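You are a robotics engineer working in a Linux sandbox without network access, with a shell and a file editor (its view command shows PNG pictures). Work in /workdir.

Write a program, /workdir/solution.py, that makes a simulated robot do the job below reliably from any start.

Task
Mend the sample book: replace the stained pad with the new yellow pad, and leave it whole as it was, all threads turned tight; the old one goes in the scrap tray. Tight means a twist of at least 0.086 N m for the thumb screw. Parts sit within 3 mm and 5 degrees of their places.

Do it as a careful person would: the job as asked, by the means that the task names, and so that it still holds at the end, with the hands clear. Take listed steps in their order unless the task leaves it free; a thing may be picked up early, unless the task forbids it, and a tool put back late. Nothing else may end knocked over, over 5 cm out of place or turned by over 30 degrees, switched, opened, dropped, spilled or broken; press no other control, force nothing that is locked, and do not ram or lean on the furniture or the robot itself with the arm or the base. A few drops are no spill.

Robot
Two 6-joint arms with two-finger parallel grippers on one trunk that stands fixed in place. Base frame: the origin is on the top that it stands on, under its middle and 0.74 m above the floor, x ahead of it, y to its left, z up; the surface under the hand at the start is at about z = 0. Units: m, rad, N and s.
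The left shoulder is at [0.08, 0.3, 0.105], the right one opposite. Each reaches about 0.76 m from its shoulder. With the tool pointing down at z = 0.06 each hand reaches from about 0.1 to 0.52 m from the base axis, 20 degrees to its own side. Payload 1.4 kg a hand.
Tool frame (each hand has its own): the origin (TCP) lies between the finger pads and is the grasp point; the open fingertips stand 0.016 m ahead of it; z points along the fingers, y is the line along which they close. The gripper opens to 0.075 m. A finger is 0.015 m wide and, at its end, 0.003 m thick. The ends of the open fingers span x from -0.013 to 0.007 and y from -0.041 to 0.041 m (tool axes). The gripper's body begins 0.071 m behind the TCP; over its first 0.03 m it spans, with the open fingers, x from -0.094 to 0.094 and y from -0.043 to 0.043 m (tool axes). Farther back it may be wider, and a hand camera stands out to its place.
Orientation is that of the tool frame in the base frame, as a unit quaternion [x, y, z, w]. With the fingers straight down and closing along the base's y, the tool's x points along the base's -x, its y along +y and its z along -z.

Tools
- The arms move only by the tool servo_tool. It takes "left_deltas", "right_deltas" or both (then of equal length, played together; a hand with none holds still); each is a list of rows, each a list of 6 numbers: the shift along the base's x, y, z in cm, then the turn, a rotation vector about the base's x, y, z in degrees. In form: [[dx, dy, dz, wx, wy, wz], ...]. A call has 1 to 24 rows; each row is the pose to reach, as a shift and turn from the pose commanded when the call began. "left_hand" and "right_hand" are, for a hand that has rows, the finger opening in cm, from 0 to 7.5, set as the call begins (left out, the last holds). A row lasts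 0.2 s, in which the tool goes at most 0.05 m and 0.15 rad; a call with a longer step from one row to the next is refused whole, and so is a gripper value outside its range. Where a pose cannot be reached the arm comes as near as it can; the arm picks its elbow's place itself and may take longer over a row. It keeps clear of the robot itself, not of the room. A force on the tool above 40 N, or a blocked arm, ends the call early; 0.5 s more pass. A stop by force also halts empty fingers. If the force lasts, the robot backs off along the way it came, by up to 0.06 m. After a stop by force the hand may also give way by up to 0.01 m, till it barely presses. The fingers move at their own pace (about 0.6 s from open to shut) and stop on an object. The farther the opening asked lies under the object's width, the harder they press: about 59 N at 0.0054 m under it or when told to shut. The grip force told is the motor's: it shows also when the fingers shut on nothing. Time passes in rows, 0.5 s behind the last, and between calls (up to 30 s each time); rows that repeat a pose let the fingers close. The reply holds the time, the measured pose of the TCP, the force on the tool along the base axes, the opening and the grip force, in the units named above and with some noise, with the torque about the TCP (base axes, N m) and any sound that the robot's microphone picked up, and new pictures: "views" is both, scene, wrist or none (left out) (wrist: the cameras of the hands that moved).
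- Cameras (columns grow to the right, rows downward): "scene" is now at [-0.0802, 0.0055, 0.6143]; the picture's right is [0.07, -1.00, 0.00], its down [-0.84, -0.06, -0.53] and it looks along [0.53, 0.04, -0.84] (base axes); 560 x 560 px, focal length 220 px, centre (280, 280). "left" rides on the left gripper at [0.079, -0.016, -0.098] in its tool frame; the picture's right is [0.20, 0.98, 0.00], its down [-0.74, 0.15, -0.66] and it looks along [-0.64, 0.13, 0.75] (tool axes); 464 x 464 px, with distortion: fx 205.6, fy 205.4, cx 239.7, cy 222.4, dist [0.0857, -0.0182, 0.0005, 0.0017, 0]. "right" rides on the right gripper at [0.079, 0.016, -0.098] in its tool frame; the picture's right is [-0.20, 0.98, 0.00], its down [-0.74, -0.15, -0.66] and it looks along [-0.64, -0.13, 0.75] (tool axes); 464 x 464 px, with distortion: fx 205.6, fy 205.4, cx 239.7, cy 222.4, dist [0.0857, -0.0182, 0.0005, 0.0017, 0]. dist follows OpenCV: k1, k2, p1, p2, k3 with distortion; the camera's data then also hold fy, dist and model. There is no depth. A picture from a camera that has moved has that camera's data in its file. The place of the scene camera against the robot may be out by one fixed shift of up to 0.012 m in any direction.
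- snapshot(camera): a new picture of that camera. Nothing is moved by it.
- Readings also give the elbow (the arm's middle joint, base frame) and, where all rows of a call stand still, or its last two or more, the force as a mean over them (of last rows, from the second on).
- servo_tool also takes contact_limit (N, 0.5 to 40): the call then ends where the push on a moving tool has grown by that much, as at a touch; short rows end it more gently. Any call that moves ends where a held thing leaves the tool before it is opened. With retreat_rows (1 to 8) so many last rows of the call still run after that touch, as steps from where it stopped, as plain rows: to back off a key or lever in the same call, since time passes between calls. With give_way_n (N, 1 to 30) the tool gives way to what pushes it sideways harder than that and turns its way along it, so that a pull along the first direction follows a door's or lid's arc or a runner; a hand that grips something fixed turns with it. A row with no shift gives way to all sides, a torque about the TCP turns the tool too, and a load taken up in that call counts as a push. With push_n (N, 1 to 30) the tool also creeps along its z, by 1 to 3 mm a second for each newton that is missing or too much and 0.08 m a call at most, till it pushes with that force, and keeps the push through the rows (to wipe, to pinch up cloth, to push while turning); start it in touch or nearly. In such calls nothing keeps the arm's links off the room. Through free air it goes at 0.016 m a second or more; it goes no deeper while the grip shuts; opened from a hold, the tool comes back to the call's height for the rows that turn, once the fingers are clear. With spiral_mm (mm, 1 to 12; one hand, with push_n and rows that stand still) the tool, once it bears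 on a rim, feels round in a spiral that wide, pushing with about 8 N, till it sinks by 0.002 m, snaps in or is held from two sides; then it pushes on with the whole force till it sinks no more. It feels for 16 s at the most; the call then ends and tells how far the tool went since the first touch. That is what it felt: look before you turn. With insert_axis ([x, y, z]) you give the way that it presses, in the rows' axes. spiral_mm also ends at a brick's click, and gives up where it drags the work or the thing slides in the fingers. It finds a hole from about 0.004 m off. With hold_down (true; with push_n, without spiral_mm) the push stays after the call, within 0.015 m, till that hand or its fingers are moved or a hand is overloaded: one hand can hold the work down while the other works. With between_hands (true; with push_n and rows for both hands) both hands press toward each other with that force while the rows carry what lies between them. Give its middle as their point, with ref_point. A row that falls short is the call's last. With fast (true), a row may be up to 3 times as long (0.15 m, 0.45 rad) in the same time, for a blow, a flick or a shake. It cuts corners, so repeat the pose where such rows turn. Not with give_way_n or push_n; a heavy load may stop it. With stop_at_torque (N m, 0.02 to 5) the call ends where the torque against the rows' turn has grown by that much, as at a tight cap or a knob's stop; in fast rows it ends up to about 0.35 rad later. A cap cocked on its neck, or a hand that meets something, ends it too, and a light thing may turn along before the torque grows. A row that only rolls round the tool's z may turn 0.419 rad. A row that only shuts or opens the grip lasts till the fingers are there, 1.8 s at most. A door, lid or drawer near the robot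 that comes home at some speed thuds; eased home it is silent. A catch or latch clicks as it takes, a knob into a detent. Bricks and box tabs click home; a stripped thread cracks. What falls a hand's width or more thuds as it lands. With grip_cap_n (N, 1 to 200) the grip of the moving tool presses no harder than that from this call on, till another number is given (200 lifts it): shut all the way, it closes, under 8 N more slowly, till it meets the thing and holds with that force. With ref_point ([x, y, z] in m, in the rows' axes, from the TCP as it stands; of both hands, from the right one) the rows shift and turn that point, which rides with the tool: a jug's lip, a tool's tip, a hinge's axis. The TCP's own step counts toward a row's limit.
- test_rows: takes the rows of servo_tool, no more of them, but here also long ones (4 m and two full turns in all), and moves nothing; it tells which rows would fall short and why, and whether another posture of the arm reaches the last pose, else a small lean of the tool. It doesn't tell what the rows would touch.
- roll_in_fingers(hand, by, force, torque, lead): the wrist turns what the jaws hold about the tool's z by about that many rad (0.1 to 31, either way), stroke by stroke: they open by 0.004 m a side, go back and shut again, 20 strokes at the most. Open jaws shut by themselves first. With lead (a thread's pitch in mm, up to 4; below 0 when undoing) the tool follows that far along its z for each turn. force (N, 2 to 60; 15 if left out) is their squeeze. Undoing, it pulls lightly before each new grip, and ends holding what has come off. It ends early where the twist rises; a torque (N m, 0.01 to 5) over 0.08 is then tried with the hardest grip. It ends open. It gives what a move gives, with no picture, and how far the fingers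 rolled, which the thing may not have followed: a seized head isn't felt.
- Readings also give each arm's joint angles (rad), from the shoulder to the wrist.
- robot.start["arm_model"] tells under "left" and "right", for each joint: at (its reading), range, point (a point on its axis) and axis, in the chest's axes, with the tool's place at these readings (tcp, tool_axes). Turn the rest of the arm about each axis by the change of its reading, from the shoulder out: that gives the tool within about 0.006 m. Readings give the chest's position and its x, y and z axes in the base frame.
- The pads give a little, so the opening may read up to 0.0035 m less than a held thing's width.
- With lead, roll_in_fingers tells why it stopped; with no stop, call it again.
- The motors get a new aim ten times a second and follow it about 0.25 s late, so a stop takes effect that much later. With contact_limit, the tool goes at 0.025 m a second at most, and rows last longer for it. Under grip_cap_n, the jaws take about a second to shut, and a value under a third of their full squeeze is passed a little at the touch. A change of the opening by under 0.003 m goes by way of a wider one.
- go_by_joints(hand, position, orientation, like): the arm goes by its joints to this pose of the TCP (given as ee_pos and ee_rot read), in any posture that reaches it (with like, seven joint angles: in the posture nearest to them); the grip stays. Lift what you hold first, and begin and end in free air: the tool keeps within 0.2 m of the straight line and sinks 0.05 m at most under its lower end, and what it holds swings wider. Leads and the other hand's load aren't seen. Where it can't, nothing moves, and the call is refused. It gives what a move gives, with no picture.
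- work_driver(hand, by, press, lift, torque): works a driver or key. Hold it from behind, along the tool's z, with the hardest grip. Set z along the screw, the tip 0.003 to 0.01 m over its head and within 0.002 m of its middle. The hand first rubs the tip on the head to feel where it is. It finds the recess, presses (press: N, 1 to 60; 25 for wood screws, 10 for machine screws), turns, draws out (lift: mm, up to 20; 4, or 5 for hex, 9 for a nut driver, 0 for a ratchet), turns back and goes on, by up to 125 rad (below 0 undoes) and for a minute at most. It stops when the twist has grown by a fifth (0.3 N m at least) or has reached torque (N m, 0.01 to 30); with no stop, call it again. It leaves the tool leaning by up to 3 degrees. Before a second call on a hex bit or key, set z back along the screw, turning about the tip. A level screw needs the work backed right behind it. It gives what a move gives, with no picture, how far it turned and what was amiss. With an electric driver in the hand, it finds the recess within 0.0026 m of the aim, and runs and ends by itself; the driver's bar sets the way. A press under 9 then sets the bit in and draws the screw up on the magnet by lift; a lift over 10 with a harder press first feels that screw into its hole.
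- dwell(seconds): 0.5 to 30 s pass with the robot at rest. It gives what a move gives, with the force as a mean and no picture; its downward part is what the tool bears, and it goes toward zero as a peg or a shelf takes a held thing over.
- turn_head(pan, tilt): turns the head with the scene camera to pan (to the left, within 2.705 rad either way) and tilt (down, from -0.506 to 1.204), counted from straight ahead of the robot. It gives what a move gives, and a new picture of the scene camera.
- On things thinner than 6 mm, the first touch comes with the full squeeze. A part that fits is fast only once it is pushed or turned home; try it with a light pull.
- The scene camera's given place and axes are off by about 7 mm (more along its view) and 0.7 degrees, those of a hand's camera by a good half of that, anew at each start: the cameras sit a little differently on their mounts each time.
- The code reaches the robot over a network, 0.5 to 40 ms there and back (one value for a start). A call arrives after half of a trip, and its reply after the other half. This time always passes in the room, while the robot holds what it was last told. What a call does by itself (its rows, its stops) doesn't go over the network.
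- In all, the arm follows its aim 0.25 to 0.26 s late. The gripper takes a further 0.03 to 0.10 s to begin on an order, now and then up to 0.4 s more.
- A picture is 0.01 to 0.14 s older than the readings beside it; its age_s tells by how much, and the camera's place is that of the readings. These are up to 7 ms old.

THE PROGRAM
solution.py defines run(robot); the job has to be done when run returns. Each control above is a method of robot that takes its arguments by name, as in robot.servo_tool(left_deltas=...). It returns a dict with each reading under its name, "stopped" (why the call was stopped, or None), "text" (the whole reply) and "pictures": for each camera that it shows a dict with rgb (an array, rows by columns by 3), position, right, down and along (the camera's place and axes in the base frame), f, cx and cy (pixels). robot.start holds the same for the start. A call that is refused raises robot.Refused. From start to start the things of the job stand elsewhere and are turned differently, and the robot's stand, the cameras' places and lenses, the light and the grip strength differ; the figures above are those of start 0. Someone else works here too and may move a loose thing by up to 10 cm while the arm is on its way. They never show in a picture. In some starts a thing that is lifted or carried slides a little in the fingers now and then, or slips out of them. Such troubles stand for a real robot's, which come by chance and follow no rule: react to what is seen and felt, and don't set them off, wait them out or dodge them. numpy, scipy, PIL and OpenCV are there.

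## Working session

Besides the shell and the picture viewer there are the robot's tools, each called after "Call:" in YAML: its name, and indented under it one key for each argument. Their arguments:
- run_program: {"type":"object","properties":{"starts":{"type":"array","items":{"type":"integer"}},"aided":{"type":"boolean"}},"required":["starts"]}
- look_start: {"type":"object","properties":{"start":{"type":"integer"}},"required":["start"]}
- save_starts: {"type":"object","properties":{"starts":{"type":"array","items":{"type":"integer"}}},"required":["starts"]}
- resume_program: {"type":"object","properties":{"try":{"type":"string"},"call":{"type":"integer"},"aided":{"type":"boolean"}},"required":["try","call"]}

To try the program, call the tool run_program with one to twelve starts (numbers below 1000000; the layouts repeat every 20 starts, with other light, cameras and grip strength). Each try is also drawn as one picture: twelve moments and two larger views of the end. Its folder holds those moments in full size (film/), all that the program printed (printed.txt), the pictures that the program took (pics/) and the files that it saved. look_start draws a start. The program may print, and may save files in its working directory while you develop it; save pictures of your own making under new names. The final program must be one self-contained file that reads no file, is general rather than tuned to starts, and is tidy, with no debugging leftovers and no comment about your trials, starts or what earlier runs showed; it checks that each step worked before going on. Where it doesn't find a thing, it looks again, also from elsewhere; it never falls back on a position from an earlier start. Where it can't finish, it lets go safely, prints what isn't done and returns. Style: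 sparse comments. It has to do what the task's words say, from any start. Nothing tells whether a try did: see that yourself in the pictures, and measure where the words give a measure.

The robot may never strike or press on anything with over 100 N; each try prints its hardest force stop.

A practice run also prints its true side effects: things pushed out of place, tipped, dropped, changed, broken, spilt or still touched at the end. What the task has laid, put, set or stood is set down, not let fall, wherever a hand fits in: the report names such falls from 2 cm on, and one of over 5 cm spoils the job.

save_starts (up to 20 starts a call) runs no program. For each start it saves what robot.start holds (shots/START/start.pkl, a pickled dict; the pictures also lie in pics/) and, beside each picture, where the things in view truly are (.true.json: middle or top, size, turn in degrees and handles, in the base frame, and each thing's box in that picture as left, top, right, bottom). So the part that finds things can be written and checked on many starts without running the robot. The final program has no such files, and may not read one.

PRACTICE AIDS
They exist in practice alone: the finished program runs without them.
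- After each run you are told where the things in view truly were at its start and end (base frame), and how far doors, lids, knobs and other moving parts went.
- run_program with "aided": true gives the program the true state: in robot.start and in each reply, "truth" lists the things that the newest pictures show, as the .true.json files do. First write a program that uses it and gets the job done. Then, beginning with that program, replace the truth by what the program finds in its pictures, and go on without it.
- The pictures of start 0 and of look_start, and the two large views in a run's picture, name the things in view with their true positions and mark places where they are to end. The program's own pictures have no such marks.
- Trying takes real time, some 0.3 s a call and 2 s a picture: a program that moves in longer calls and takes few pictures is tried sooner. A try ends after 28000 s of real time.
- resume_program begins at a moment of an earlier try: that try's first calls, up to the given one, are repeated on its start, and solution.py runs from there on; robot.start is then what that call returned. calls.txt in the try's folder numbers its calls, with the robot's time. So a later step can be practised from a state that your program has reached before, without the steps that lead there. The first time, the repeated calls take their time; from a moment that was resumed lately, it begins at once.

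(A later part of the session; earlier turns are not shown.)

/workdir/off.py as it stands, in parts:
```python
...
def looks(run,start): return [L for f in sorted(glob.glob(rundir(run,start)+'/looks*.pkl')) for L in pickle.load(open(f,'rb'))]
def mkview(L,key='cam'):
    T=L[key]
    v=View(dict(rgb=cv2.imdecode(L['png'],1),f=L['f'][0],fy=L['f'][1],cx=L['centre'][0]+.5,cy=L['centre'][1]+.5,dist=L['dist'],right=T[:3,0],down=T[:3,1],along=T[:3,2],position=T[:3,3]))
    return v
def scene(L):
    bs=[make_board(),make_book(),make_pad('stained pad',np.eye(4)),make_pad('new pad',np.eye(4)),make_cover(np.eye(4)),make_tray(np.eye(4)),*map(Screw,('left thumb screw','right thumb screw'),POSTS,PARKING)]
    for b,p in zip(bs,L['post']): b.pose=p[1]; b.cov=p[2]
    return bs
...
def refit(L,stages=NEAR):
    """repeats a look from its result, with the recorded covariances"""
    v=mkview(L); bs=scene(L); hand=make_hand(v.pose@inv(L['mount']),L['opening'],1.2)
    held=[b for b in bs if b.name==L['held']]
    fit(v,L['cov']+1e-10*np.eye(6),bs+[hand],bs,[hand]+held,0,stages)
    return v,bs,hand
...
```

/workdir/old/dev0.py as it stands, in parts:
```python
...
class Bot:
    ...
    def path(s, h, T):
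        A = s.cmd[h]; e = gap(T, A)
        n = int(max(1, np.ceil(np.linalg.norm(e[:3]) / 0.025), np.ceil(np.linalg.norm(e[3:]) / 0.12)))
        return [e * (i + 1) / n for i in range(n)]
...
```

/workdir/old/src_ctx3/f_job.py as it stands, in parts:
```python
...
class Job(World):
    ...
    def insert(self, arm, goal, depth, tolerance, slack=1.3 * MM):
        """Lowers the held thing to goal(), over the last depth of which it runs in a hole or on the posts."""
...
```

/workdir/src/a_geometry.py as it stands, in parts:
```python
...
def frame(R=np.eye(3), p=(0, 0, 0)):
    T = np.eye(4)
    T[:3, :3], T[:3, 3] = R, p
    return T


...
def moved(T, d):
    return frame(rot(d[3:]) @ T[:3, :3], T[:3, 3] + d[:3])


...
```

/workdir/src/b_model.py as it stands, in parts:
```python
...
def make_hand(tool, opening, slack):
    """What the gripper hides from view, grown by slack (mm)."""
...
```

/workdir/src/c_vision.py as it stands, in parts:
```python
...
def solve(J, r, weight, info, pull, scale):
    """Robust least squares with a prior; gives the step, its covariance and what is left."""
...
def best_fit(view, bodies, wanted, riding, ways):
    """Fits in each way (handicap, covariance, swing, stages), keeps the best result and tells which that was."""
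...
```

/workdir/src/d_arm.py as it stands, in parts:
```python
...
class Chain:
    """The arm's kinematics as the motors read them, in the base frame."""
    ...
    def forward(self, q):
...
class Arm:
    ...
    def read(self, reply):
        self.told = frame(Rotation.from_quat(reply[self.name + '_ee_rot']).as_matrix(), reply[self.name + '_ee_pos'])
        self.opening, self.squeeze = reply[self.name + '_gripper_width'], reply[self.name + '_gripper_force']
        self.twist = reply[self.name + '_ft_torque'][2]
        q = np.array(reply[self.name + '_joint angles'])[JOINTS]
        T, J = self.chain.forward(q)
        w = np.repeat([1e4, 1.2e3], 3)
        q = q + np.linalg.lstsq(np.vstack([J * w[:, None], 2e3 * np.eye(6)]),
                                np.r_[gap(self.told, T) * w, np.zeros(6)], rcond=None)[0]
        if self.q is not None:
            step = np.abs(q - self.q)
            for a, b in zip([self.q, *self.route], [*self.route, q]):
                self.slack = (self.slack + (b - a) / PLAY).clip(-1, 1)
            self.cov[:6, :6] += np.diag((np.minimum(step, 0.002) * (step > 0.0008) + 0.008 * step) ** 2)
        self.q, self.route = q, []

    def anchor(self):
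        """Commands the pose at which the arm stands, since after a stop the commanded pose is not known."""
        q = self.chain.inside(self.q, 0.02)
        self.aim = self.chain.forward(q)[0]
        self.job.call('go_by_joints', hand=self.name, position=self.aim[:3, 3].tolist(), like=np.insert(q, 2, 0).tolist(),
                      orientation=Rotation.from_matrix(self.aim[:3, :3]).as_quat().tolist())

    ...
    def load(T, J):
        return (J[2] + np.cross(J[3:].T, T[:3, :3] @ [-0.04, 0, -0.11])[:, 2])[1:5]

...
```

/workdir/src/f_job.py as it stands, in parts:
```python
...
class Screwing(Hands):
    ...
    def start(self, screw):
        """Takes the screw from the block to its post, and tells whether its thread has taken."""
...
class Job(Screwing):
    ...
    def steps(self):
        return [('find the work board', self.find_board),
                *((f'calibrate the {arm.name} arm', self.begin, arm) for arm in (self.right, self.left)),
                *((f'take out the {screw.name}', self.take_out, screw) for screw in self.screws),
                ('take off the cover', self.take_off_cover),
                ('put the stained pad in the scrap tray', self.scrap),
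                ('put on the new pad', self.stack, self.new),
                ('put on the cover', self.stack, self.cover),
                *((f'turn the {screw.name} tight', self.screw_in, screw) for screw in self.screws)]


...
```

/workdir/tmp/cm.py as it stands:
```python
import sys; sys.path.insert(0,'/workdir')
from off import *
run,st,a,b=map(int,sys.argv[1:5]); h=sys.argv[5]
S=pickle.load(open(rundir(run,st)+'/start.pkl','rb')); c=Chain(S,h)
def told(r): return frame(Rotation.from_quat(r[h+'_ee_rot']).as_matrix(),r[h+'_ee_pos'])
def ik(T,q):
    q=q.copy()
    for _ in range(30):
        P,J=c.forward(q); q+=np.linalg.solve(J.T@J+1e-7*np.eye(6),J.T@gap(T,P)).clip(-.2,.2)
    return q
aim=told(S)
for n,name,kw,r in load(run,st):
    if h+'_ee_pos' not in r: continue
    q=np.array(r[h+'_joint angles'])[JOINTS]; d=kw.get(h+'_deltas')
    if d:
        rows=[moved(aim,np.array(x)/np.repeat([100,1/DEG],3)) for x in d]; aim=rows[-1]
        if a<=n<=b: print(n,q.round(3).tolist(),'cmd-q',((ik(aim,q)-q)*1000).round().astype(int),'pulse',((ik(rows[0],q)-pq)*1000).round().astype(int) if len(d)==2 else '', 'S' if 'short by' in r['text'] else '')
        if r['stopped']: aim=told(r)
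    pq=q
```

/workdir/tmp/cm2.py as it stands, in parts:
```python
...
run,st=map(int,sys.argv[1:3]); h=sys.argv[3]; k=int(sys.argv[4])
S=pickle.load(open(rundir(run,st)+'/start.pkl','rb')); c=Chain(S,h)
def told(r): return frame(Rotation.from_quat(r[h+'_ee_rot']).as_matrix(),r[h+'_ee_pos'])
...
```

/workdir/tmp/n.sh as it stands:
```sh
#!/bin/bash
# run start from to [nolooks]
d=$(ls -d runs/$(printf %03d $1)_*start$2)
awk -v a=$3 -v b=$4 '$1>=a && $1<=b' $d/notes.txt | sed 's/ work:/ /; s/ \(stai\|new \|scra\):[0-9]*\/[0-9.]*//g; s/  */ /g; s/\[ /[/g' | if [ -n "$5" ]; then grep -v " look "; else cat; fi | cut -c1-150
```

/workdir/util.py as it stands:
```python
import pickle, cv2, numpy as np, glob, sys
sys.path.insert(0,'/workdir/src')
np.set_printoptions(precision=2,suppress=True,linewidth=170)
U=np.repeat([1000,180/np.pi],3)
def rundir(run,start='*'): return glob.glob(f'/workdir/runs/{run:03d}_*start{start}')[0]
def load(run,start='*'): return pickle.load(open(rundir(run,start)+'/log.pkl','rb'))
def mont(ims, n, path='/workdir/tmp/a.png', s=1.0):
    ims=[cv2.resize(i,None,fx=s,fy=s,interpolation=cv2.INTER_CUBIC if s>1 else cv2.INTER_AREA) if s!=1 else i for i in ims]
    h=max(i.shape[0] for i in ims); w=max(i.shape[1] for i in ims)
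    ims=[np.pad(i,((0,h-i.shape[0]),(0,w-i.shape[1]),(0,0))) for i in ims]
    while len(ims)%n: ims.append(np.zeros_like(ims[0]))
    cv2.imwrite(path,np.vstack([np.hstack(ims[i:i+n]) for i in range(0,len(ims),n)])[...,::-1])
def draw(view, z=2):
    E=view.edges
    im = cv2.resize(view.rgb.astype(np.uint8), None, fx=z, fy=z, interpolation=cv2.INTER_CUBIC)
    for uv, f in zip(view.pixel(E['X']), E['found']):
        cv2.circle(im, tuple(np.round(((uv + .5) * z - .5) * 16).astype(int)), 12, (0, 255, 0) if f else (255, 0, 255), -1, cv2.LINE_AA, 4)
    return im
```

```bash
cd /workdir; python tmp/cm.py 24 15 797 845 left | cut -c1-130; grep -h "follows" runs/02[24]_*/notes.txt | awk '{printf "%s/%s ", $3, $5}'
```

```text
797 [0.62, 0.684, 1.178, 1.311, 1.555, 1.847] cmd-q [ -1 -26  -6   3  10   9] pulse  
798 [0.712, 0.565, 1.281, 1.335, 1.557, 1.95] cmd-q [  3 -12  -2   4   6   4] pulse  
799 [0.819, 0.541, 1.319, 1.33, 1.557, 1.649] cmd-q [  2 -18   3  -4   4  -2] pulse  
800 [0.817, 0.539, 1.319, 1.33, 1.557, 1.651] cmd-q [  1 -29  -2   1   9   4] pulse  
801 [0.817, 0.539, 1.319, 1.33, 1.557, 1.651] cmd-q [  0 -32  -1   1   9   5] pulse  
802 [0.815, 0.539, 1.319, 1.332, 1.557, 1.651] cmd-q [  1 -34  -2  -1   9   6] pulse  
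803 [0.815, 0.525, 1.319, 1.33, 1.559, 1.651] cmd-q [  0 -23  -2   2   7   5] pulse  
805 [0.819, 0.527, 1.318, 1.33, 1.557, 1.648] cmd-q [ 0 -1 -1 -2  2  1] pulse [ 19  38  -2 -17 -30 -31] 
806 [0.82, 0.529, 1.318, 1.33, 1.557, 1.644] cmd-q [ 2 -2 -2 -2  2  3] pulse [ 17  38  -2 -19 -28 -31] 
807 [0.82, 0.531, 1.318, 1.328, 1.557, 1.639] cmd-q [ 3 -4 -2  0  4  6] pulse [ 17  37  -2 -20 -25 -28] 
808 [0.82, 0.531, 1.318, 1.326, 1.557, 1.635] cmd-q [ 3 -4 -2  1  4  6] pulse [ 17  36  -2 -19 -26 -27] 
809 [0.822, 0.532, 1.318, 1.326, 1.557, 1.635] cmd-q [ 1 -5 -2  1  4  5] pulse [ 17  41  -2   1 -25   5] 
810 [0.824, 0.532, 1.318, 1.326, 1.557, 1.635] cmd-q [ 1 -6 -2  1  8  5] pulse [ 17  -6  -2   1 -20   5] 
811 [0.822, 0.532, 1.318, 1.326, 1.557, 1.635] cmd-q [ 2 -6 -2  1  6  6] pulse [  0  -6  -2   1 -23   6] 
812 [0.822, 0.532, 1.318, 1.326, 1.557, 1.635] cmd-q [ 1 -6 -2  1  6  6] pulse [  1  -6  -2   1 -23   6] 
813 [0.822, 0.532, 1.318, 1.326, 1.557, 1.635] cmd-q [ 1 -6 -2  1  6  6] pulse [  1  -6  -2   1 -23   5] 
814 [0.822, 0.532, 1.318, 1.326, 1.557, 1.635] cmd-q [ 1 -6 -2  1  6  6] pulse [  1  -6  -2   1 -23   6] 
815 [0.82, 0.532, 1.318, 1.326, 1.557, 1.635] cmd-q [ 2 -6 -2  1  5  6] pulse [  0  -6  -2   1 -23   6] 
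816 [0.82, 0.532, 1.318, 1.326, 1.557, 1.635] cmd-q [ 1 -6 -2  1  5  6] pulse [  1  -6  -2   1 -24   5] 
818 [0.824, 0.534, 1.318, 1.326, 1.559, 1.635] cmd-q [ 0 -5 -2  0  7  6] pulse [19 42 -2  1  9  6] 
819 [0.824, 0.534, 1.318, 1.326, 1.559, 1.635] cmd-q [ 0 -6 -2  0  2  6] pulse [  0  -6  -2   0 -27   6] 
820 [0.824, 0.534, 1.318, 1.326, 1.559, 1.635] cmd-q [ 0 -6 -2  1  2  6] pulse [  0  -6  -2   1 -27   6] 
821 [0.822, 0.534, 1.318, 1.326, 1.557, 1.635] cmd-q [ 2 -6 -2  1  4  6] pulse [  0  -6  -2   1 -27   6] 
822 [0.822, 0.534, 1.318, 1.326, 1.559, 1.635] cmd-q [ 1 -6 -3  2  2  5] pulse [  1  -6  -3  22 -25   5] 
823 [0.826, 0.534, 1.318, 1.326, 1.564, 1.635] cmd-q [ 1 -6 -3  1  5  6] pulse [20 -6 -3  1 23  6] 
824 [0.827, 0.534, 1.318, 1.326, 1.564, 1.635] cmd-q [ 1 -6 -2  1  6  6] pulse [ 16  -6  -2   1 -23   6] 
825 [0.824, 0.534, 1.318, 1.328, 1.562, 1.635] cmd-q [ 2 -6 -3 -1  4  5] pulse [-10  -6  -3  22 -27   5] 
826 [0.824, 0.534, 1.318, 1.326, 1.562, 1.635] cmd-q [-1 -6 -3  2  4  6] pulse [ -9  -6  -3 -18 -25   6] 
827 [0.824, 0.534, 1.318, 1.328, 1.564, 1.635] cmd-q [ 0 -6 -2 -1  4  6] pulse [ 14  -6  -2   1 -23   6] 
828 [0.822, 0.534, 1.318, 1.328, 1.562, 1.635] cmd-q [ 1 -6 -3  0  4  6] pulse [-10  -6  -3 -18 -28   6] 
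829 [0.822, 0.534, 1.318, 1.326, 1.562, 1.635] cmd-q [ 0 -6 -3  2  4  6] pulse [ -9  -6  -3   0 -25   6] 
831 [0.822, 0.534, 1.318, 1.328, 1.562, 1.635] cmd-q [-2 -6 -3 -1  2  6] pulse [-12  -6  -3   1 -28   6] 
832 [0.82, 0.534, 1.318, 1.325, 1.562, 1.635] cmd-q [ 0 -6 -3  2  4  6] pulse [-12  -6  -3 -20 -26   6] 
833 [0.822, 0.534, 1.318, 1.325, 1.562, 1.637] cmd-q [-2 -6 -3  2  3  3] pulse [-11  -6  -3  21 -26   5] 
834 [0.822, 0.534, 1.318, 1.325, 1.562, 1.637] cmd-q [-1 -6 -3  2  3  5] pulse [-13  -6  -3  22 -26   5] 
835 [0.822, 0.534, 1.318, 1.325, 1.562, 1.637] cmd-q [-1 -6 -3  2  3  5] pulse [-14  -6  -3  22 -26   5] 
836 [0.82, 0.534, 1.318, 1.326, 1.562, 1.637] cmd-q [ 1 -6 -3  1  3  5] pulse [-15  -6  -3  22 -26   5] 
837 [0.82, 0.534, 1.318, 1.325, 1.562, 1.637] cmd-q [ 1 -6 -3  2  5  5] pulse [  1  -6  -3   1 -24   5] 
838 [0.822, 0.532, 1.318, 1.325, 1.562, 1.637] cmd-q [ 1 -4 -3  1  9  5] pulse [17 -6 -3  1  9  5] 
839 [0.822, 0.534, 1.318, 1.325, 1.562, 1.637] cmd-q [ 2 -7 -2  0  8  5] pulse [ 16  -5  -2   0 -20   5] 
840 [0.82, 0.532, 1.318, 1.325, 1.562, 1.637] cmd-q [ 1 -4 -3  2  3  5] pulse [-15  -6  -3  22 -26   5] 
841 [0.822, 0.534, 1.318, 1.325, 1.562, 1.637] cmd-q [ 1 -7 -2  0  9  5] pulse [18 -5 -2  0  9  5] 
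842 [0.822, 0.534, 1.316, 1.328, 1.562, 1.637] cmd-q [-1 -6 -1 -1  3  5] pulse [-15  -6  -3  22 -27   5] 
844 [0.822, 0.532, 1.318, 1.328, 1.56, 1.637] cmd-q [ 0 -4 -4  1  3  5] pulse [  0  -6  -2 -17 -29   5] 
845 [0.82, 0.532, 1.318, 1.328, 1.56, 1.637] cmd-q [ 2 -5 -2  0  3  5] pulse [  0  -5  -2   0 -27   5] 
3.0/-0.4 4.6/0.5 0.6/-0.4 0.3/0.7 3.7/-0.1 5.9/-0.2 3.1/0.2 3.8/0.3 5.8/0.3 6.5/0.1 4.6/-0.6 4.7/-0.4 5.0/-1.0 5.5/0.4 2.9/0.2 3.3/-0.1 5.8/-0.2 5.0/-0.0 2.9/-0.5 4.1/0.1 7.0/0.4 4.7/-0.0 3.0/-1.0 2.9/-0.4 4.7/-0.0 6.6/-0.2 3.5/-0.8 2.4/2.1 3.5/0.3 -0.0/-0.1 3.7/-0.3 4.5/-0.5 0.9/0.9 2.0/0.2 2.0/0.1 2.4/0.2 3.3/0.1 0.5/0.8 3.7/-0.3 5.4/-0.1 2.8/-1.1 2.6/-1.0 2.3/-1.1 4.8/-1.3 2.8/-1.2 2.4/-0.7 0.4/-0.4 0.8/-0.3 0.2/-0.3 6.3/-0.2 4.9/-0.6 4.1/3.5 6.1/-0.1 7.2/-0.3 4.4/-0.3 2.6/-0.2 2.6/-0.2 3.1/-0.3 3.0/-0.3 5.8/-0.2 7.7/-0.3 4.7/-0.2 7.1/-0.3 7.5/-0.3 4.8/-0.5 2.9/-0.3 5.8/-0.3 3.9/-0.3 6.2/-0.3 7.3/-0.3 4.9/-0.3 5.7/-0.3 5.8/-0.3 4.8/-0.3 4.0/-0.3 5.4/-0.4 4.3/-0.3 3.8/-0.5 3.9/-0.5 2.8/-0.4 3.1/1.6 3.7/-0.2 3.6/-0.3 3.1/2.6 1.9/1.1 5.8/-0.5 4.9/-0.6 4.6/0.1 3.8/-0.4 2.8/1.3 1.4/1.4 4.0/-0.2 3.4/0.3 2.9/2.7 2.5/0.9 4.6/3.5 4.7/-0.3 3.3/0.3 2.8/1.7 2.7/1.2 3.7/-0.4 4.1/-0.7 2.8/2.8 5.1/4.2 5.1/-0.5 5.3/-0.4 4.2/3.0 2.2/0.8 2.3/1.0 4.6/-0.1 3.0/-0.4 4.2/3.7 2.0/1.4 4.6/-0.4 5.8/-0.2 3.9/2.9 3.5/2.4 2.8/-0.7 3.4/-0.6 2.6/1.4 3.2/-0.3 4.5/-0.5 2.6/2.0 1.7/1.2 
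```

```bash
cd /workdir; python - <<'E'
from off import *
for s in (0,1,3,5,7,9,13,15,16,18,19):
  for tag in ('parkedr','tightl'):
    w=pickle.load(open(rundir(24,s)+f'/state_{tag}.pkl','rb'))
    a=w.left
    print(s,tag[:1],'bias',(a.bias*1e3).round().astype(int),'lo',((a.bias-a.pulse[0])*1e3).round().astype(int),'hi',((a.bias+a.pulse[1])*1e3).round().astype(int),'backl',(a.error[BACKLASH]*1e3).round(1))
E
```

```text
0 p bias [ 0  2 -2  3 -8  2] lo [-11 -45 -28  -6 -17 -12] hi [12 37 23 19 19 30] backl [ 2.2  0.2  0.2  0.3 -0.   0.2]
0 t bias [ -1 -10   2  -2   7  14] lo [-14 -40 -16 -11 -20  -8] hi [ 7 39 23 18 23 36] backl [ 1.9  0.4  0.6  0.4 -0.2  0.2]
1 p bias [-2  0 -4  2 -5 -7] lo [-10 -31 -26  -8 -18 -21] hi [ 6 33 18 17 16  7] backl [ 0.4  0.1 -0.   0.   0.2  0.5]
1 t bias [-4 -8 -4  1  6 12] lo [-17 -64 -26 -17  -3 -11] hi [10 33 27 19 26 32] backl [1.3 0.4 0.3 0.2 0.2 0.5]
3 p bias [-2 -6 -1  2 -5 -7] lo [-16 -52 -23 -12 -18 -21] hi [ 8 42 21 22 21 21] backl [ 2.6 -0.2 -0.1  0.1  0.1  0.3]
3 t bias [-4 -9 -6 -2  5 14] lo [-14 -38 -31 -16 -18  -2] hi [10 42 20 18 17 40] backl [1.6 0.2 0.1 0.3 0.3 0.5]
5 p bias [ 0  1 -6  1 -9 -6] lo [-12 -47 -29 -11 -21 -20] hi [ 9 35 16 16 19  8] backl [1.3 0.2 0.4 0.1 0.3 0.2]
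5 t bias [-1 -4  0 -1  9 12] lo [-10 -37 -22 -19 -19  -2] hi [13 22 22 16 28 26] backl [1.6 0.2 0.3 0.1 0.1 0.4]
7 p bias [ 1 -1 -3  0 -9 -4] lo [-13 -47 -32 -18 -16 -18] hi [ 8 48 16 20 19 24] backl [ 2.   0.2 -0.   0.2  0.4  0.1]
7 t bias [ 3 -8  3 -4  9 17] lo [ -8 -43 -26 -22 -19 -11] hi [17 27 33 16 27 42] backl [ 1.8  0.3  0.1  0.2 -0.1  0.3]
9 p bias [ 0 -1 -9  2 -5 -6] lo [-13 -56 -31 -14 -16 -20] hi [10 41 11 16 17  8] backl [ 1.5  0.1 -0.   0.2  0.4  0.6]
9 t bias [-3 -8  2 -3  7 10] lo [-15 -53 -20 -21 -11  -4] hi [11 31 26 14 28 31] backl [0.7 0.3 0.3 0.3 0.1 0.5]
13 p bias [ 0 -3 -1  0 -6 -3] lo [ -9 -30 -23 -11 -15 -17] hi [11 32 25 13 14 11] backl [ 3.1  0.2  0.2 -0.1  0.2  0.1]
13 t bias [  1 -14   1  -4   3  13] lo [ -8 -56 -21 -22 -24  -5] hi [14 28 26 16 18 29] backl [2.4 0.4 0.1 0.  0.2 0.1]
15 p bias [  0  -4  -3  -2 -10  -8] lo [-14 -48 -26 -13 -14 -22] hi [ 9 48 19 17 18 20] backl [ 3.6  0.2 -0.2  0.2  0.2  0.5]
15 t bias [-2 -7  2 -3  9 14] lo [-11 -35 -26 -17 -19  -2] hi [10 31 26 17 22 41] backl [ 2.6  0.2  0.1 -0.   0.1  0.5]
16 p bias [ 0 -4 -3  4 -6 -5] lo [-14 -51 -25  -9 -16 -19] hi [10 42 23 24 22 23] backl [ 2.6  0.1  0.4  0.2 -0.   0.3]
16 t bias [ -2 -10  -2   0   6  14] lo [-11 -55 -31 -15 -21  -3] hi [12 31 20 20 19 39] backl [2.2 0.4 0.5 0.  0.1 0.5]
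18 p bias [-2  0 -6 -1 -6 -6] lo [ -9 -32 -28 -15 -16 -20] hi [ 8 33 16 12 17  8] backl [ 2.6  0.5  0.6 -0.2  0.1  0.4]
18 t bias [ 0  0 -2 -3  6 12] lo [ -9 -37 -24 -21  -7  -2] hi [14 23 29 13 31 33] backl [1.2 0.3 0.3 0.  0.  0.5]
19 p bias [ 0  0 -2 -4 -9 -5] lo [-10 -31 -24 -20 -18 -19] hi [ 9 31 21 16 19  9] backl [2.  0.2 0.3 0.2 0.3 0.1]
19 t bias [-3 -5 -1 -3  9 10] lo [-13 -37 -23 -20 -19  -6] hi [11 35 26 16 32 30] backl [1.9 0.2 0.3 0.1 0.2 0.1]
```

```bash
cd /workdir; cat > tmp/fr.py <<'E'
import sys; sys.path.insert(0,'/workdir')
from off import *
run=int(sys.argv[1]); h=sys.argv[2]; out={}
for st in map(int,sys.argv[3:]):
    S=pickle.load(open(rundir(run,st)+'/start.pkl','rb')); c=Chain(S,h)
    def told(r): return frame(Rotation.from_quat(r[h+'_ee_rot']).as_matrix(),r[h+'_ee_pos'])
    def ik(T,q):
        q=q.copy()
        for _ in range(12):
            P,J=c.forward(q); d=np.linalg.solve(J.T@J+1e-7*np.eye(6),J.T@gap(T,P)).clip(-.2,.2); q+=d
            if abs(d).max()<1e-5: break
        return q
    aim=told(S); pq=np.array(S[h+'_joint angles'])[JOINTS]; D=[]
    for n,name,kw,r in load(run,st):
        if n>760: break
        if h+'_ee_pos' not in r: continue
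        q=np.array(r[h+'_joint angles'])[JOINTS]; d=kw.get(h+'_deltas')
        if name=='go_by_joints' and kw['hand']==h: aim=frame(Rotation.from_quat(kw['orientation']).as_matrix(),kw['position'])
        if d:
            rows=[moved(aim,np.array(x)/np.repeat([100,1/DEG],3)) for x in d]; aim=rows[-1]
            if 4<len(d)<20 and np.allclose(d[-2],d[-3]) and not np.allclose(d[-1],d[-2]) and (r[h+'_gripper_width']>.03 or not kw.get('fast')):
                Q=np.array([ik(T,q) for T in rows]); T,J=c.forward(q)
                for j in range(6):
                    s=np.sign(q[j]-pq[j])
                    if abs(q[j]-pq[j])>.02 and abs((Q[:,j]*s).max()-Q[-2,j]*s)<.008:
                        D.append((j,s,(Q[:,j]*s).max()*s-q[j],abs(q[j]-pq[j]),np.hypot(*(T[:2,3]-c.points[0][:2])),bool(kw.get('fast')),n))
        pq=q
    D=np.array(D); out[st]=D
    print(st,' | '.join(' '.join('%3.0f~%.0f'%(1e3*np.median(x),1e3*1.48*np.median(abs(x-np.median(x)))) if len(x) else '  -  ' for x in (D[(D[:,0]==j)&(D[:,1]==s),2] for s in (-1,1))) for j in range(6)))
pickle.dump(out,open('tmp/fr.pkl','wb'))
E
python tmp/fr.py 24 left 0 1 3 5 7 9 13 15 16 18 19; python - <<'E'
from util import *
o=pickle.load(open('tmp/fr.pkl','rb')); D=np.vstack(list(o.values()))
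for j in range(6):
  for s in (-1,1):
    x=D[(D[:,0]==j)&(D[:,1]==s)]
    print(j,s,len(x),'by reach',[ '%.0f'%(1e3*np.median(x[(x[:,4]>a)&(x[:,4]<=b),2])) if ((x[:,4]>a)&(x[:,4]<=b)).sum()>3 else '-' for a,b in ((0,.25),(.25,.32),(.32,.38),(.38,.43),(.43,.6))],'by size',['%.0f'%(1e3*np.median(x[(x[:,3]>a)&(x[:,3]<=b),2])) if ((x[:,3]>a)&(x[:,3]<=b)).sum()>3 else '-' for a,b in ((0,.05),(.05,.1),(.1,.3),(.3,3))],'fast',['%.0f'%(1e3*np.median(x[x[:,5]==f,2])) if (x[:,5]==f).sum()>3 else '-' for f in (0,1)])
E
```

```text
0  -5~2   8~2 | -24~3  18~6 | -19~8  13~6 | -11~4  15~4 |   -     -   | -20~3  21~5
1  -9~1   8~1 | -22~2  17~5 | -22~4  14~5 | -11~5  14~4 |   -     -   | -19~6  21~3
3  -8~2   7~1 | -24~4  17~9 | -17~7  12~5 | -14~4  16~4 |   -     -   | -20~6  22~4
5  -6~1   6~1 | -20~3  15~5 | -21~5  16~4 | -12~3  12~5 | -17~0   -   | -18~4  22~2
7  -1~1   8~3 | -22~3  15~4 | -21~5  14~3 | -14~4  14~2 | -13~3  20~8 | -19~6  26~5
9  -8~1   8~2 | -24~4  20~6 | -22~4  14~4 | -12~2  15~4 | -12~0   -   | -19~5  20~2
13  -5~2   8~1 | -26~6  23~3 | -16~7  14~4 | -13~4  11~11 |  -9~0   -   | -17~4   9~0
15  -8~2   7~1 | -22~3  15~4 | -19~5  13~3 | -13~3  16~3 | -19~5  17~2 | -21~4  17~4
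16  -6~1   6~1 | -24~3  17~7 | -20~5  14~4 | -13~5  14~3 |   -     -   | -20~8  23~2
18  -6~2   6~1 | -14~4  18~2 | -23~4  15~4 | -13~4  12~3 |   -     -   | -21~5  22~3
19  -7~1   7~1 | -22~4  17~4 | -21~4  14~4 | -11~4  13~4 |   -     -   | -19~3  19~3
0 -1 240 by reach ['-6', '-5', '-7', '-7', '-7'] by size ['-7', '-8', '-7', '-6'] fast ['-8', '-7']
0 1 266 by reach ['6', '6', '7', '7', '7'] by size ['7', '8', '7', '7'] fast ['8', '7']
1 -1 360 by reach ['-17', '-19', '-22', '-25', '-25'] by size ['-22', '-24', '-24', '-17'] fast ['-21', '-22']
1 1 119 by reach ['9', '16', '18', '19', '20'] by size ['14', '20', '19', '-'] fast ['17', '-']
2 -1 226 by reach ['-', '-22', '-22', '-21', '-20'] by size ['-22', '-20', '-21', '-22'] fast ['-21', '-']
2 1 517 by reach ['14', '15', '14', '14', '11'] by size ['15', '14', '12', '13'] fast ['13', '15']
3 -1 248 by reach ['-13', '-13', '-12', '-13', '-11'] by size ['-13', '-13', '-13', '-'] fast ['-13', '-11']
3 1 221 by reach ['14', '13', '15', '14', '13'] by size ['14', '13', '16', '-'] fast ['14', '-']
4 -1 10 by reach ['-', '-', '-19', '-', '-'] by size ['-15', '-', '-16', '-'] fast ['-16', '-']
4 1 6 by reach ['-', '15', '-', '-', '-'] by size ['-', '-', '-', '-'] fast ['17', '-']
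5 -1 295 by reach ['-12', '-17', '-20', '-20', '-18'] by size ['-13', '-10', '-13', '-13'] fast ['-13', '-21']
5 1 225 by reach ['14', '22', '20', '22', '14'] by size ['12', '13', '14', '21'] fast ['14', '22']
```

```bash
cd /workdir; tmp/n.sh 24 13 200 815 x | grep -v "above\|pressed" | cut -c1-140; echo;  tmp/n.sh 24 5 240 305 | sed 's/book \[[^]]*\]//' | cut -c1-125
```

```text
215 lifted 3.8 follows -0.4 [14.95 -55.21 54.69 0.96 -0.94 -0.16] true ([16, -56, 57], 149.0, 1)
219 TROUBLE Trouble('the right thumb screw slipped out of the fingers')
225 HUNT right thumb screw [79.64 -17.9 25.15] tilt 163 head -16 ev 1184/1586 true ([81, -19, 23], -61.0, 180)
236 picked up, slant -160 skew -0.00 [78.95 -17.71 27.55 17.17 162.74 -4.13] true ([81, -19, 23], -61.0, 180)
261 HUNT right thumb screw [74.07 -138.68 22.81] tilt 90 head 98 ev 802/1511 true ([74, -138, 23], -82.0, 90)
270 picked up, slant -62 skew -0.00 [73.55 -142.13 22.81 -77.48 61.06 71.87] true ([73, -138, 23], -82.0, 90)
296 HUNT right thumb screw [73.63 -138.1 21.26] tilt 63 head 109 ev 1075/1640 true ([74, -137, 20], 10.0, 49)
306 picked up, slant -35 skew -0.00 [73.98 -141.83 20.12 -40.45 77.48 141.56] true ([73, -137, 20], 11.0, 49)
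338 down [-0.02 2.02 7.11 1.78 0.72 -0.37] true ([110, -20, 34], 6.0, 16)
351 down [-0.61 1.45 7.14 1.69 1.1 -0.43] true ([109, -20, 34], 6.0, 16)
365 down [0.72 -0.08 7.16 1.31 0.56 -0.47] true ([110, -22, 34], 5.0, 15)
375 down [0.17 0.67 7.16 1.73 0.82 -0.46] true ([110, -21, 34], 5.0, 16)
398 down [0.66 0.77 7.3 1.45 0.24 -0.34] true ([110, -21, 34], 5.0, 16)
420 down [-0.24 1.28 7.22 1.01 0.11 -0.19] true ([109, -20, 34], 5.0, 15)
496 down [1.65 -1.61 7.06 -0.08 -0.8 -0.44] true ([111, -23, 34], 5.0, 14)
573 down [0.52 -0.71 7.22 0.75 0.78 -0.4 ] true ([110, -23, 34], 4.0, 15)
650 down [1.88 -1.17 7.24 1.55 0.8 -0.57] true ([112, -23, 34], 4.0, 16)
672 down [0.87 1.1 7.27 1.57 0.93 -0.31] true ([111, -21, 34], 4.0, 16)
691 down [0.43 -1.62 7.08 0.98 0.83 -0.49] true ([110, -23, 34], 3.0, 15)
711 down [-0.28 2.1 7.14 0.77 0.35 0.11] true ([109, -19, 34], 4.0, 15)
747 down [1.17 -2.13 6.98 0.21 0.31 -0.34] true ([111, -24, 34], 3.0, 14)
773 HUNT right thumb screw [69.64 -129.47 20.03] tilt 52 head -65 ev 1030/1672 true ([70, -130, 20], 176.0, 48)
785 picked up, slant -16 skew 0.00 [67.85 -127.31 18.49 34.38 41.1 -46.26] true ([70, -130, 20], 176.0, 49)
801 down [-0.15 -0.96 0.08 -0.56 0.16 0.29] true ([110, -24, 27], 214.0, 7)
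811 parked [0.38 -0.45 -0.31 0.13 0.27 0.01] true ([111, -24, 27], 214.0, 0)
811 CHECKPOINT parkedr t=1266

242 look l [31. 227.7 58.4] jump [-0.1 0.1 0.1 0. -0. 0. ]  w0 271/0.71 cove:322/0.83
242 set 0.83 [0.16 -0.43 0.03 0.05 0.5 -0.21] true ([30, 225, 22], 0.0, 0)
242 CHECKPOINT cover t=442
245 scene tray [-3. -3. 0. 0. 0. 0.] true ([-55, -225, 23], 0.0, 0)
249 look r [0.6 -9.5 76.8] jump [-1.7 -2.8 -2.2 -0.1 -0.2 -0.3]  w2 365/0.83 book:83/0.87 cove:74/0.76 left:29/0.72 righ:40/0
249 found 0.56 [-0.55 -0.66 34. 0. 0. -0.14] true ([-1, -1, 39], 0.0, 0)
251 look r [1.1 -6.5 63.2] jump [1.7 0.7 0. 0. -0.1 -0.1]  w0 290/0.84 book:81/0.86 cove:61/0.56 left:30/0.77 righ:43/0.84
262 look r [-1.4 -5.8 53.9] jump [-1. 0.3 0. -0. 0.1 0.1]  w0 254/0.85 book:109/0.77 cove:52/0.45 left:32/0.81 righ:47/0.87
264 look r [-1.2 -5.8 53.9] jump [-0.1 0.1 -0. 0. 0. 0. ]  w0 239/0.87 book:109/0.79 cove:52/0.36 left:32/0.84 righ:47/0.79
273 look r [-1.1 -5.6 71. ] jump [0.1 -0.9 -0.6 -0.2 0.1 -0.1]  w0 290/0.84 book:54/0.89 cove:56/0.86 left:29/0.59 righ:44/0.
273 lifted [-1.13 -0.33 51.74 0.98 -0.33 -0.2 ] true ([-1, -1, 56], 0.0, 1)
276 look r [-47.5 -224.5 79. ] jump [4.9 1.7 4.1 0.4 -0.6 -0.1]  w1 274/0.75 book:34/0.76
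276 tray 0.38 [-53.74 -224.49 12. -0. 0. 1.03] true ([-55, -225, 23], 0.0, 0)
277 look r [-47.5 -224.5 79. ] jump [0. -0. 0. -0. 0. 0.]  w0 273/0.76 book:32/0.88
279 look r [-55.2 -230.8 43.6] jump [-1.1 -0.5 -0. -0.1 0. 0.3]  w2 240/0.75 book:20/0.80
283 look r [-53.2 -228.7 35.7] jump [-0.1 0.3 0.4 0.1 -0. 0.1]  w1 237/0.75 book:21/0.71
283 down [0.1 0.78 0.93 0.23 0.1 0.31] true ([-53, -224, 21], 1.0, 0)
288 look r [-52.7 -227.9 60.8] jump [1. -0.1 -0.3 0. -0.1 -0.2]  w0 260/0.73 book:37/0.95
288 set 0.15 [0.25 1. 0.54 -0.24 0.75 0.01] true ([-53, -224, 21], 1.0, 0)
288 TROUBLE Trouble('the stained pad does not lie where it was put')
292 scene tray [0. -6. 0. 0. 0. 0.] true ([-55, -225, 23], 0.0, 0)
295 look r [-53.5 -226.9 91.1] jump [-0.2 -0.3 0.1 0.1 0. -0.1]  w0 370/0.82 book:3/1.00 righ:5/0.80
297 look r [-56.2 -220.2 91.9] jump [-0.5 0.6 -0.8 -0. 0.1 0.2]  w0 304/0.90 book:44/0.89
299 look r [-53.4 -221.2 93.8] jump [-0.1 0.2 -0.2 0. 0.1 -0. ]  w0 297/0.86 book:73/0.67
299 HUNT stained pad [-52.61 -223.64 20.5 ] tilt 0 head 1 ev 21463/42240 true ([-53, -224, 21], 1.0, 0)
299 CHECKPOINT old t=542
```

```bash
cd /workdir; cp -r src old/src_ctx7; cat > tmp/share.py <<'E'
import sys; sys.path.insert(0,'/workdir')
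from off import *
rng=np.random.default_rng(0); good=[]; bad=[]
def share(v,bs,held):
    E=v.edges; m=np.array([b not in held and b.name!='scrap tray' for b in bs])[E['body']]
    return (E['found']*E['trust'])[m].sum()/E['trust'][m].sum(), E['found'][m].mean(), m.sum()
for st in (0,7,13,15,18,5):
    Ls=looks(24,st)[8:]
    for L in [Ls[i] for i in rng.choice(len(Ls),45,replace=False)]:
        if st==15 and L['n']>880: continue
        v,bs,hand=refit(L,NEAR[2:]); held=[b for b in bs if b.name==L['held']]
        good.append((*share(v,bs,held),bs[0].seen,st,L['n']))
        if rng.random()<.35:
            v=mkview(L); bs=scene(L); d=rng.normal(size=6)*np.repeat([.006,.03],3); v.pose=moved(v.pose,d)
            hand=make_hand(v.pose@inv(L['mount']),L['opening'],1.2); bs=[b for b in bs if b.name!=L['held']]
            fit(v,L['cov']+1e-10*np.eye(6),bs+[hand],bs,[hand],0,WIDE)
            bad.append((*share(v,bs,[]),bs[0].seen,np.linalg.norm(v.pose[:3,3]-L['cam'][:3,3])*1000))
good=np.array(good); bad=np.array(bad)
print(np.percentile(good[:,:4],[0,1,5,25,50],0)); print(good[np.argsort(good[:,0])[:6]]); print(np.percentile(bad[:,:4],[50,75,90,100],0))
E
time python tmp/share.py
```

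```text
[[  0.59   0.57 244.     0.31]
 [  0.62   0.64 263.92   0.4 ]
 [  0.65   0.65 361.8    0.5 ]
 [  0.76   0.7  553.     0.73]
 [  0.8    0.75 656.     0.81]]
[[   0.59    0.57  553.      0.43   13.    769.  ]
 [   0.61    0.62  477.      0.62   18.   1169.  ]
 [   0.62    0.64  833.      0.31    7.   1191.  ]
 [   0.62    0.66  586.      0.45    7.   1567.  ]
 [   0.62    0.65  894.      0.37    7.   1439.  ]
 [   0.62    0.67  585.      0.44    7.   1412.  ]]
[[  0.3    0.28 646.     0.13]
 [  0.45   0.4  757.     0.33]
 [  0.58   0.54 814.8    0.53]
 [  0.83   0.81 890.     0.84]]
real	0m28.360s
user	0m53.218s
sys	0m0.595s
```

```bash
cd /workdir; python tmp/fr.py 24 right 0 3 7 13 16 18; cat > tmp/bk.py <<'E'
import sys; sys.path.insert(0,'/workdir')
from off import *
def askew(L,cov=ASKEW):
    v=mkview(L); bs=scene(L); hand=make_hand(v.pose@inv(L['mount']),L['opening'],1.2)
    book=bs[1]
    for b in bs[2:]:
        b.cov=JOSTLED
        if abs(b.pose[1,3])<.07 and abs(b.pose[0,3])<.03 and b.name!=L['held']: b.holder=book; b.cov=STILL
    book.cov=cov
    best_fit(v,bs+[hand],bs,[hand],[(0,L['cov']+1e-10*np.eye(6),0,NEAR),(1,L['cov']+1e-10*np.eye(6),0,WIDE),(4,L['cov']+1e-10*np.eye(6),0,FAR)])
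    return v,bs
if __name__=='__main__':
  for st in (0,1,3,5,7,9,11,13,15,16,18,19):
    Ls=[L for L in looks(24,st)[8:] if not L['held'] and np.linalg.norm(L['tool'][:2,3])<.03 and L['tool'][2,3]>.073 and L['n']<1200 and L['arm']=='left']
    seen=set()
    for L in Ls:
        k=tuple(int(abs(p[1][1,3])<.07) for p in L['post'][2:5])+(L['tool'][2,3]>.09,)
        if k in seen: continue
        seen.add(k)
        v,bs=askew(L); print(st,L['n'],''.join(map(str,map(int,k))),(gap(bs[1].pose,np.eye(4))*U).round(1),'%.2f'%bs[1].seen,L['truth'][1])
E
python tmp/bk.py
```

```text
0   -     9~0 | -15~1  15~5 | -16~2  13~3 | -13~1  12~3 |   -     9~0 | -14~2  11~3
3  -5~1   7~1 | -24~2  21~4 | -23~7  15~4 | -15~4  15~2 |   -     -   | -21~2  22~3
7  -8~1   5~0 | -24~8  20~6 | -22~7  10~5 | -15~7  13~4 | -14~2  11~0 | -15~1  15~1
13  -8~2   8~1 | -26~3  19~1 | -19~4  15~4 | -13~5  12~3 |   2~37  12~4 | -11~2  17~8
16  -8~1   8~1 | -22~3  17~6 | -19~8  15~3 | -16~4  14~3 |   -    -1~0 | -20~4  20~4
18  -7~1   7~1 | -28~12  14~12 | -15~9  17~4 | -17~7  13~5 | -11~1  20~1 | -12~3  14~2
0 281 1010 [-1.3 -0.2  0.3  0.2 -0.1 -0.2] 0.18 ([-1, -1, 29], 0.0, 0)
0 338 0001 [-0.9 -0.4  1.2 -1.   0.7 -0.3] 0.68 ([-1, 0, 29], 0.0, 0)
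0 392 0100 [-0.6 -0.3 -0.1 -0.   0.  -0.4] 0.19 ([-1, 0, 29], 0.0, 0)
0 442 0110 [-0.3 -0.5 -0.4  0.  -0.4 -0.4] 0.00 ([-1, 0, 29], 0.0, 0)
1 269 1010 [-0.1 -0.2  0.5  0.2  0.5 -0.2] 0.27 ([1, -1, 29], 0.0, 0)
1 350 0001 [ 0.9 -1.4  0.1 -0.1 -0.1  0.1] 0.66 ([1, -1, 29], 0.0, 0)
1 441 0110 [ 0.8 -1.   0.   0.1 -0.1 -0.1] 0.00 ([1, -1, 29], 0.0, 0)
3 293 1010 [ 0.4 -0.7 -0.1  0.1 -0.4  0.2] 0.03 ([1, -1, 29], 0.0, 0)
3 361 0001 [ 1.  -0.6  0.3 -0.9 -0.4  0.2] 0.73 ([1, -1, 29], 0.0, 0)
3 400 0100 [ 0.7 -1.2  0.1  0.1 -0.1  0.2] 0.08 ([0, 0, 29], 0.0, 0)
3 436 0110 [ 0.4 -1.3  0.  -0.   0.5  0.2] 0.00 ([0, -1, 29], 0.0, 0)
5 218 1010 [-1.5 -0.4  0.4  0.2  0.5 -0.1] 0.00 ([-1, -1, 29], 0.0, 0)
5 306 0001 [-1.4 -1.1  0.2 -0.5  0.6 -0.2] 0.55 ([-1, -1, 29], 0.0, 0)
5 334 0100 [-1.4 -0.8 -0.3 -0.3  0.5 -0.4] 0.19 ([-1, -1, 29], 0.0, 0)
5 365 0110 [-1.3 -0.6  0.   0.   0.1 -0.3] 0.00 ([-1, -1, 29], 0.0, 0)
7 322 1010 [-1.2 -0.7  0.4  0.2  0.6  0.2] 0.00 ([-1, -1, 29], 0.0, 0)
7 405 0001 [-1.1 -1.   0.3 -0.3  0.2  0.1] 0.49 ([-1, -1, 29], 0.0, 0)
7 448 0100 [-1.  -0.7  0.1  0.2 -0.2  0.2] 0.14 ([-1, -1, 29], 0.0, 0)
7 490 0110 [-0.7 -0.8 -0.1  0.  -0.3  0.2] 0.00 ([-1, -1, 29], 0.0, 0)
9 226 1010 [-1.5 -0.7  0.2  0.3 -0.  -0.1] 0.29 ([-1, -1, 29], 0.0, 0)
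9 291 0001 [-0.9 -1.3 -0.4 -0.9  0.2 -0.1] 0.55 ([-1, -1, 29], 0.0, 0)
9 318 0100 [-1.2 -1.2  0.   0.1  0.3 -0.1] 0.10 ([-1, -1, 29], 0.0, 0)
9 367 0110 [-1.2 -1.1  0.   0.   0.1 -0. ] 0.00 ([-1, -1, 29], 0.0, 0)
11 217 1010 [-1.2 -0.6  0.1  0.1  0.  -0. ] 0.00 ([-1, -1, 29], 0.0, 0)
11 303 0001 [ 2.3 -1.2  3.4 -1.6  2.5  3.2] 0.52 ([4, 0, 32], 3.0, 2)
13 822 1010 [ 0.9 -0.5  0.4  0.4  0.2  0.2] 0.00 ([1, -1, 29], 0.0, 0)
13 897 0001 [ 0.5 -1.4  1.1 -1.5  0.1 -0.2] 0.63 ([1, -1, 29], 0.0, 0)
13 930 0100 [ 0.7 -0.5 -0.  -0.  -0.   0. ] 0.18 ([1, 0, 29], 0.0, 0)
13 970 0110 [ 0.9 -0.5  0.1  0.1 -0.4  0. ] 0.00 ([1, 0, 29], 0.0, 0)
15 288 1010 [-1.7 -0.9  0.4  0.2  0.3 -0.1] 0.00 ([-1, -1, 29], 0.0, 0)
15 364 0001 [-0.9 -1.4 -0.3 -0.2  0.4 -0.2] 0.60 ([-1, -1, 29], 0.0, 0)
15 396 0100 [-0.8 -1.3 -0.2 -0.1 -0.1 -0.2] 0.15 ([-1, -1, 29], 0.0, 0)
15 431 0110 [-0.7 -1.3  0.1  0.  -0.2 -0.1] 0.00 ([-1, -1, 29], 0.0, 0)
16 306 1010 [ 0.3 -0.4  0.3  0.2  0.3 -0.1] 0.00 ([1, -1, 29], 0.0, 0)
16 374 0001 [ 0.  -0.7  0.7 -0.2 -0.1 -0. ] 0.67 ([1, -1, 29], 0.0, 0)
16 409 0100 [ 0.3 -1.2 -1.3 -1.   0.4 -0.4] 0.26 ([1, -1, 29], 0.0, 0)
16 470 0110 [ 0.2 -0.7 -0.   0.  -0.1 -0.1] 0.00 ([1, -1, 29], 0.0, 0)
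18 212 1010 [-1.  -0.6  0.2  0.2  0.1 -0. ] 0.88 ([-1, -1, 29], 0.0, 0)
18 282 0001 [-1.7 -0.8  1.2 -0.3  1.2 -0.1] 0.54 ([-1, -1, 29], 0.0, 0)
18 314 0100 [-1.4 -0.4  0.1  0.1  0.4 -0.1] 0.04 ([-1, -1, 29], 0.0, 0)
18 352 0110 [-1.1 -0.5  0.   0.   0.  -0. ] 0.00 ([-1, -1, 29], 0.0, 0)
19 231 1010 [-1.7 -0.7  0.5  0.3  0.3 -0. ] 0.09 ([-1, -1, 29], 0.0, 0)
19 292 0001 [-1.  -1.2  0.5 -0.3 -0.2  0. ] 0.53 ([-1, -1, 29], 0.0, 0)
19 318 0100 [-1.  -1.5 -0.9 -0.5  0.3 -0.3] 0.04 ([-1, -1, 29], 0.0, 0)
19 363 0110 [-1.2 -1.1 -0.  -0.   0.1 -0.1] 0.00 ([-1, -1, 29], 0.0, 0)
```

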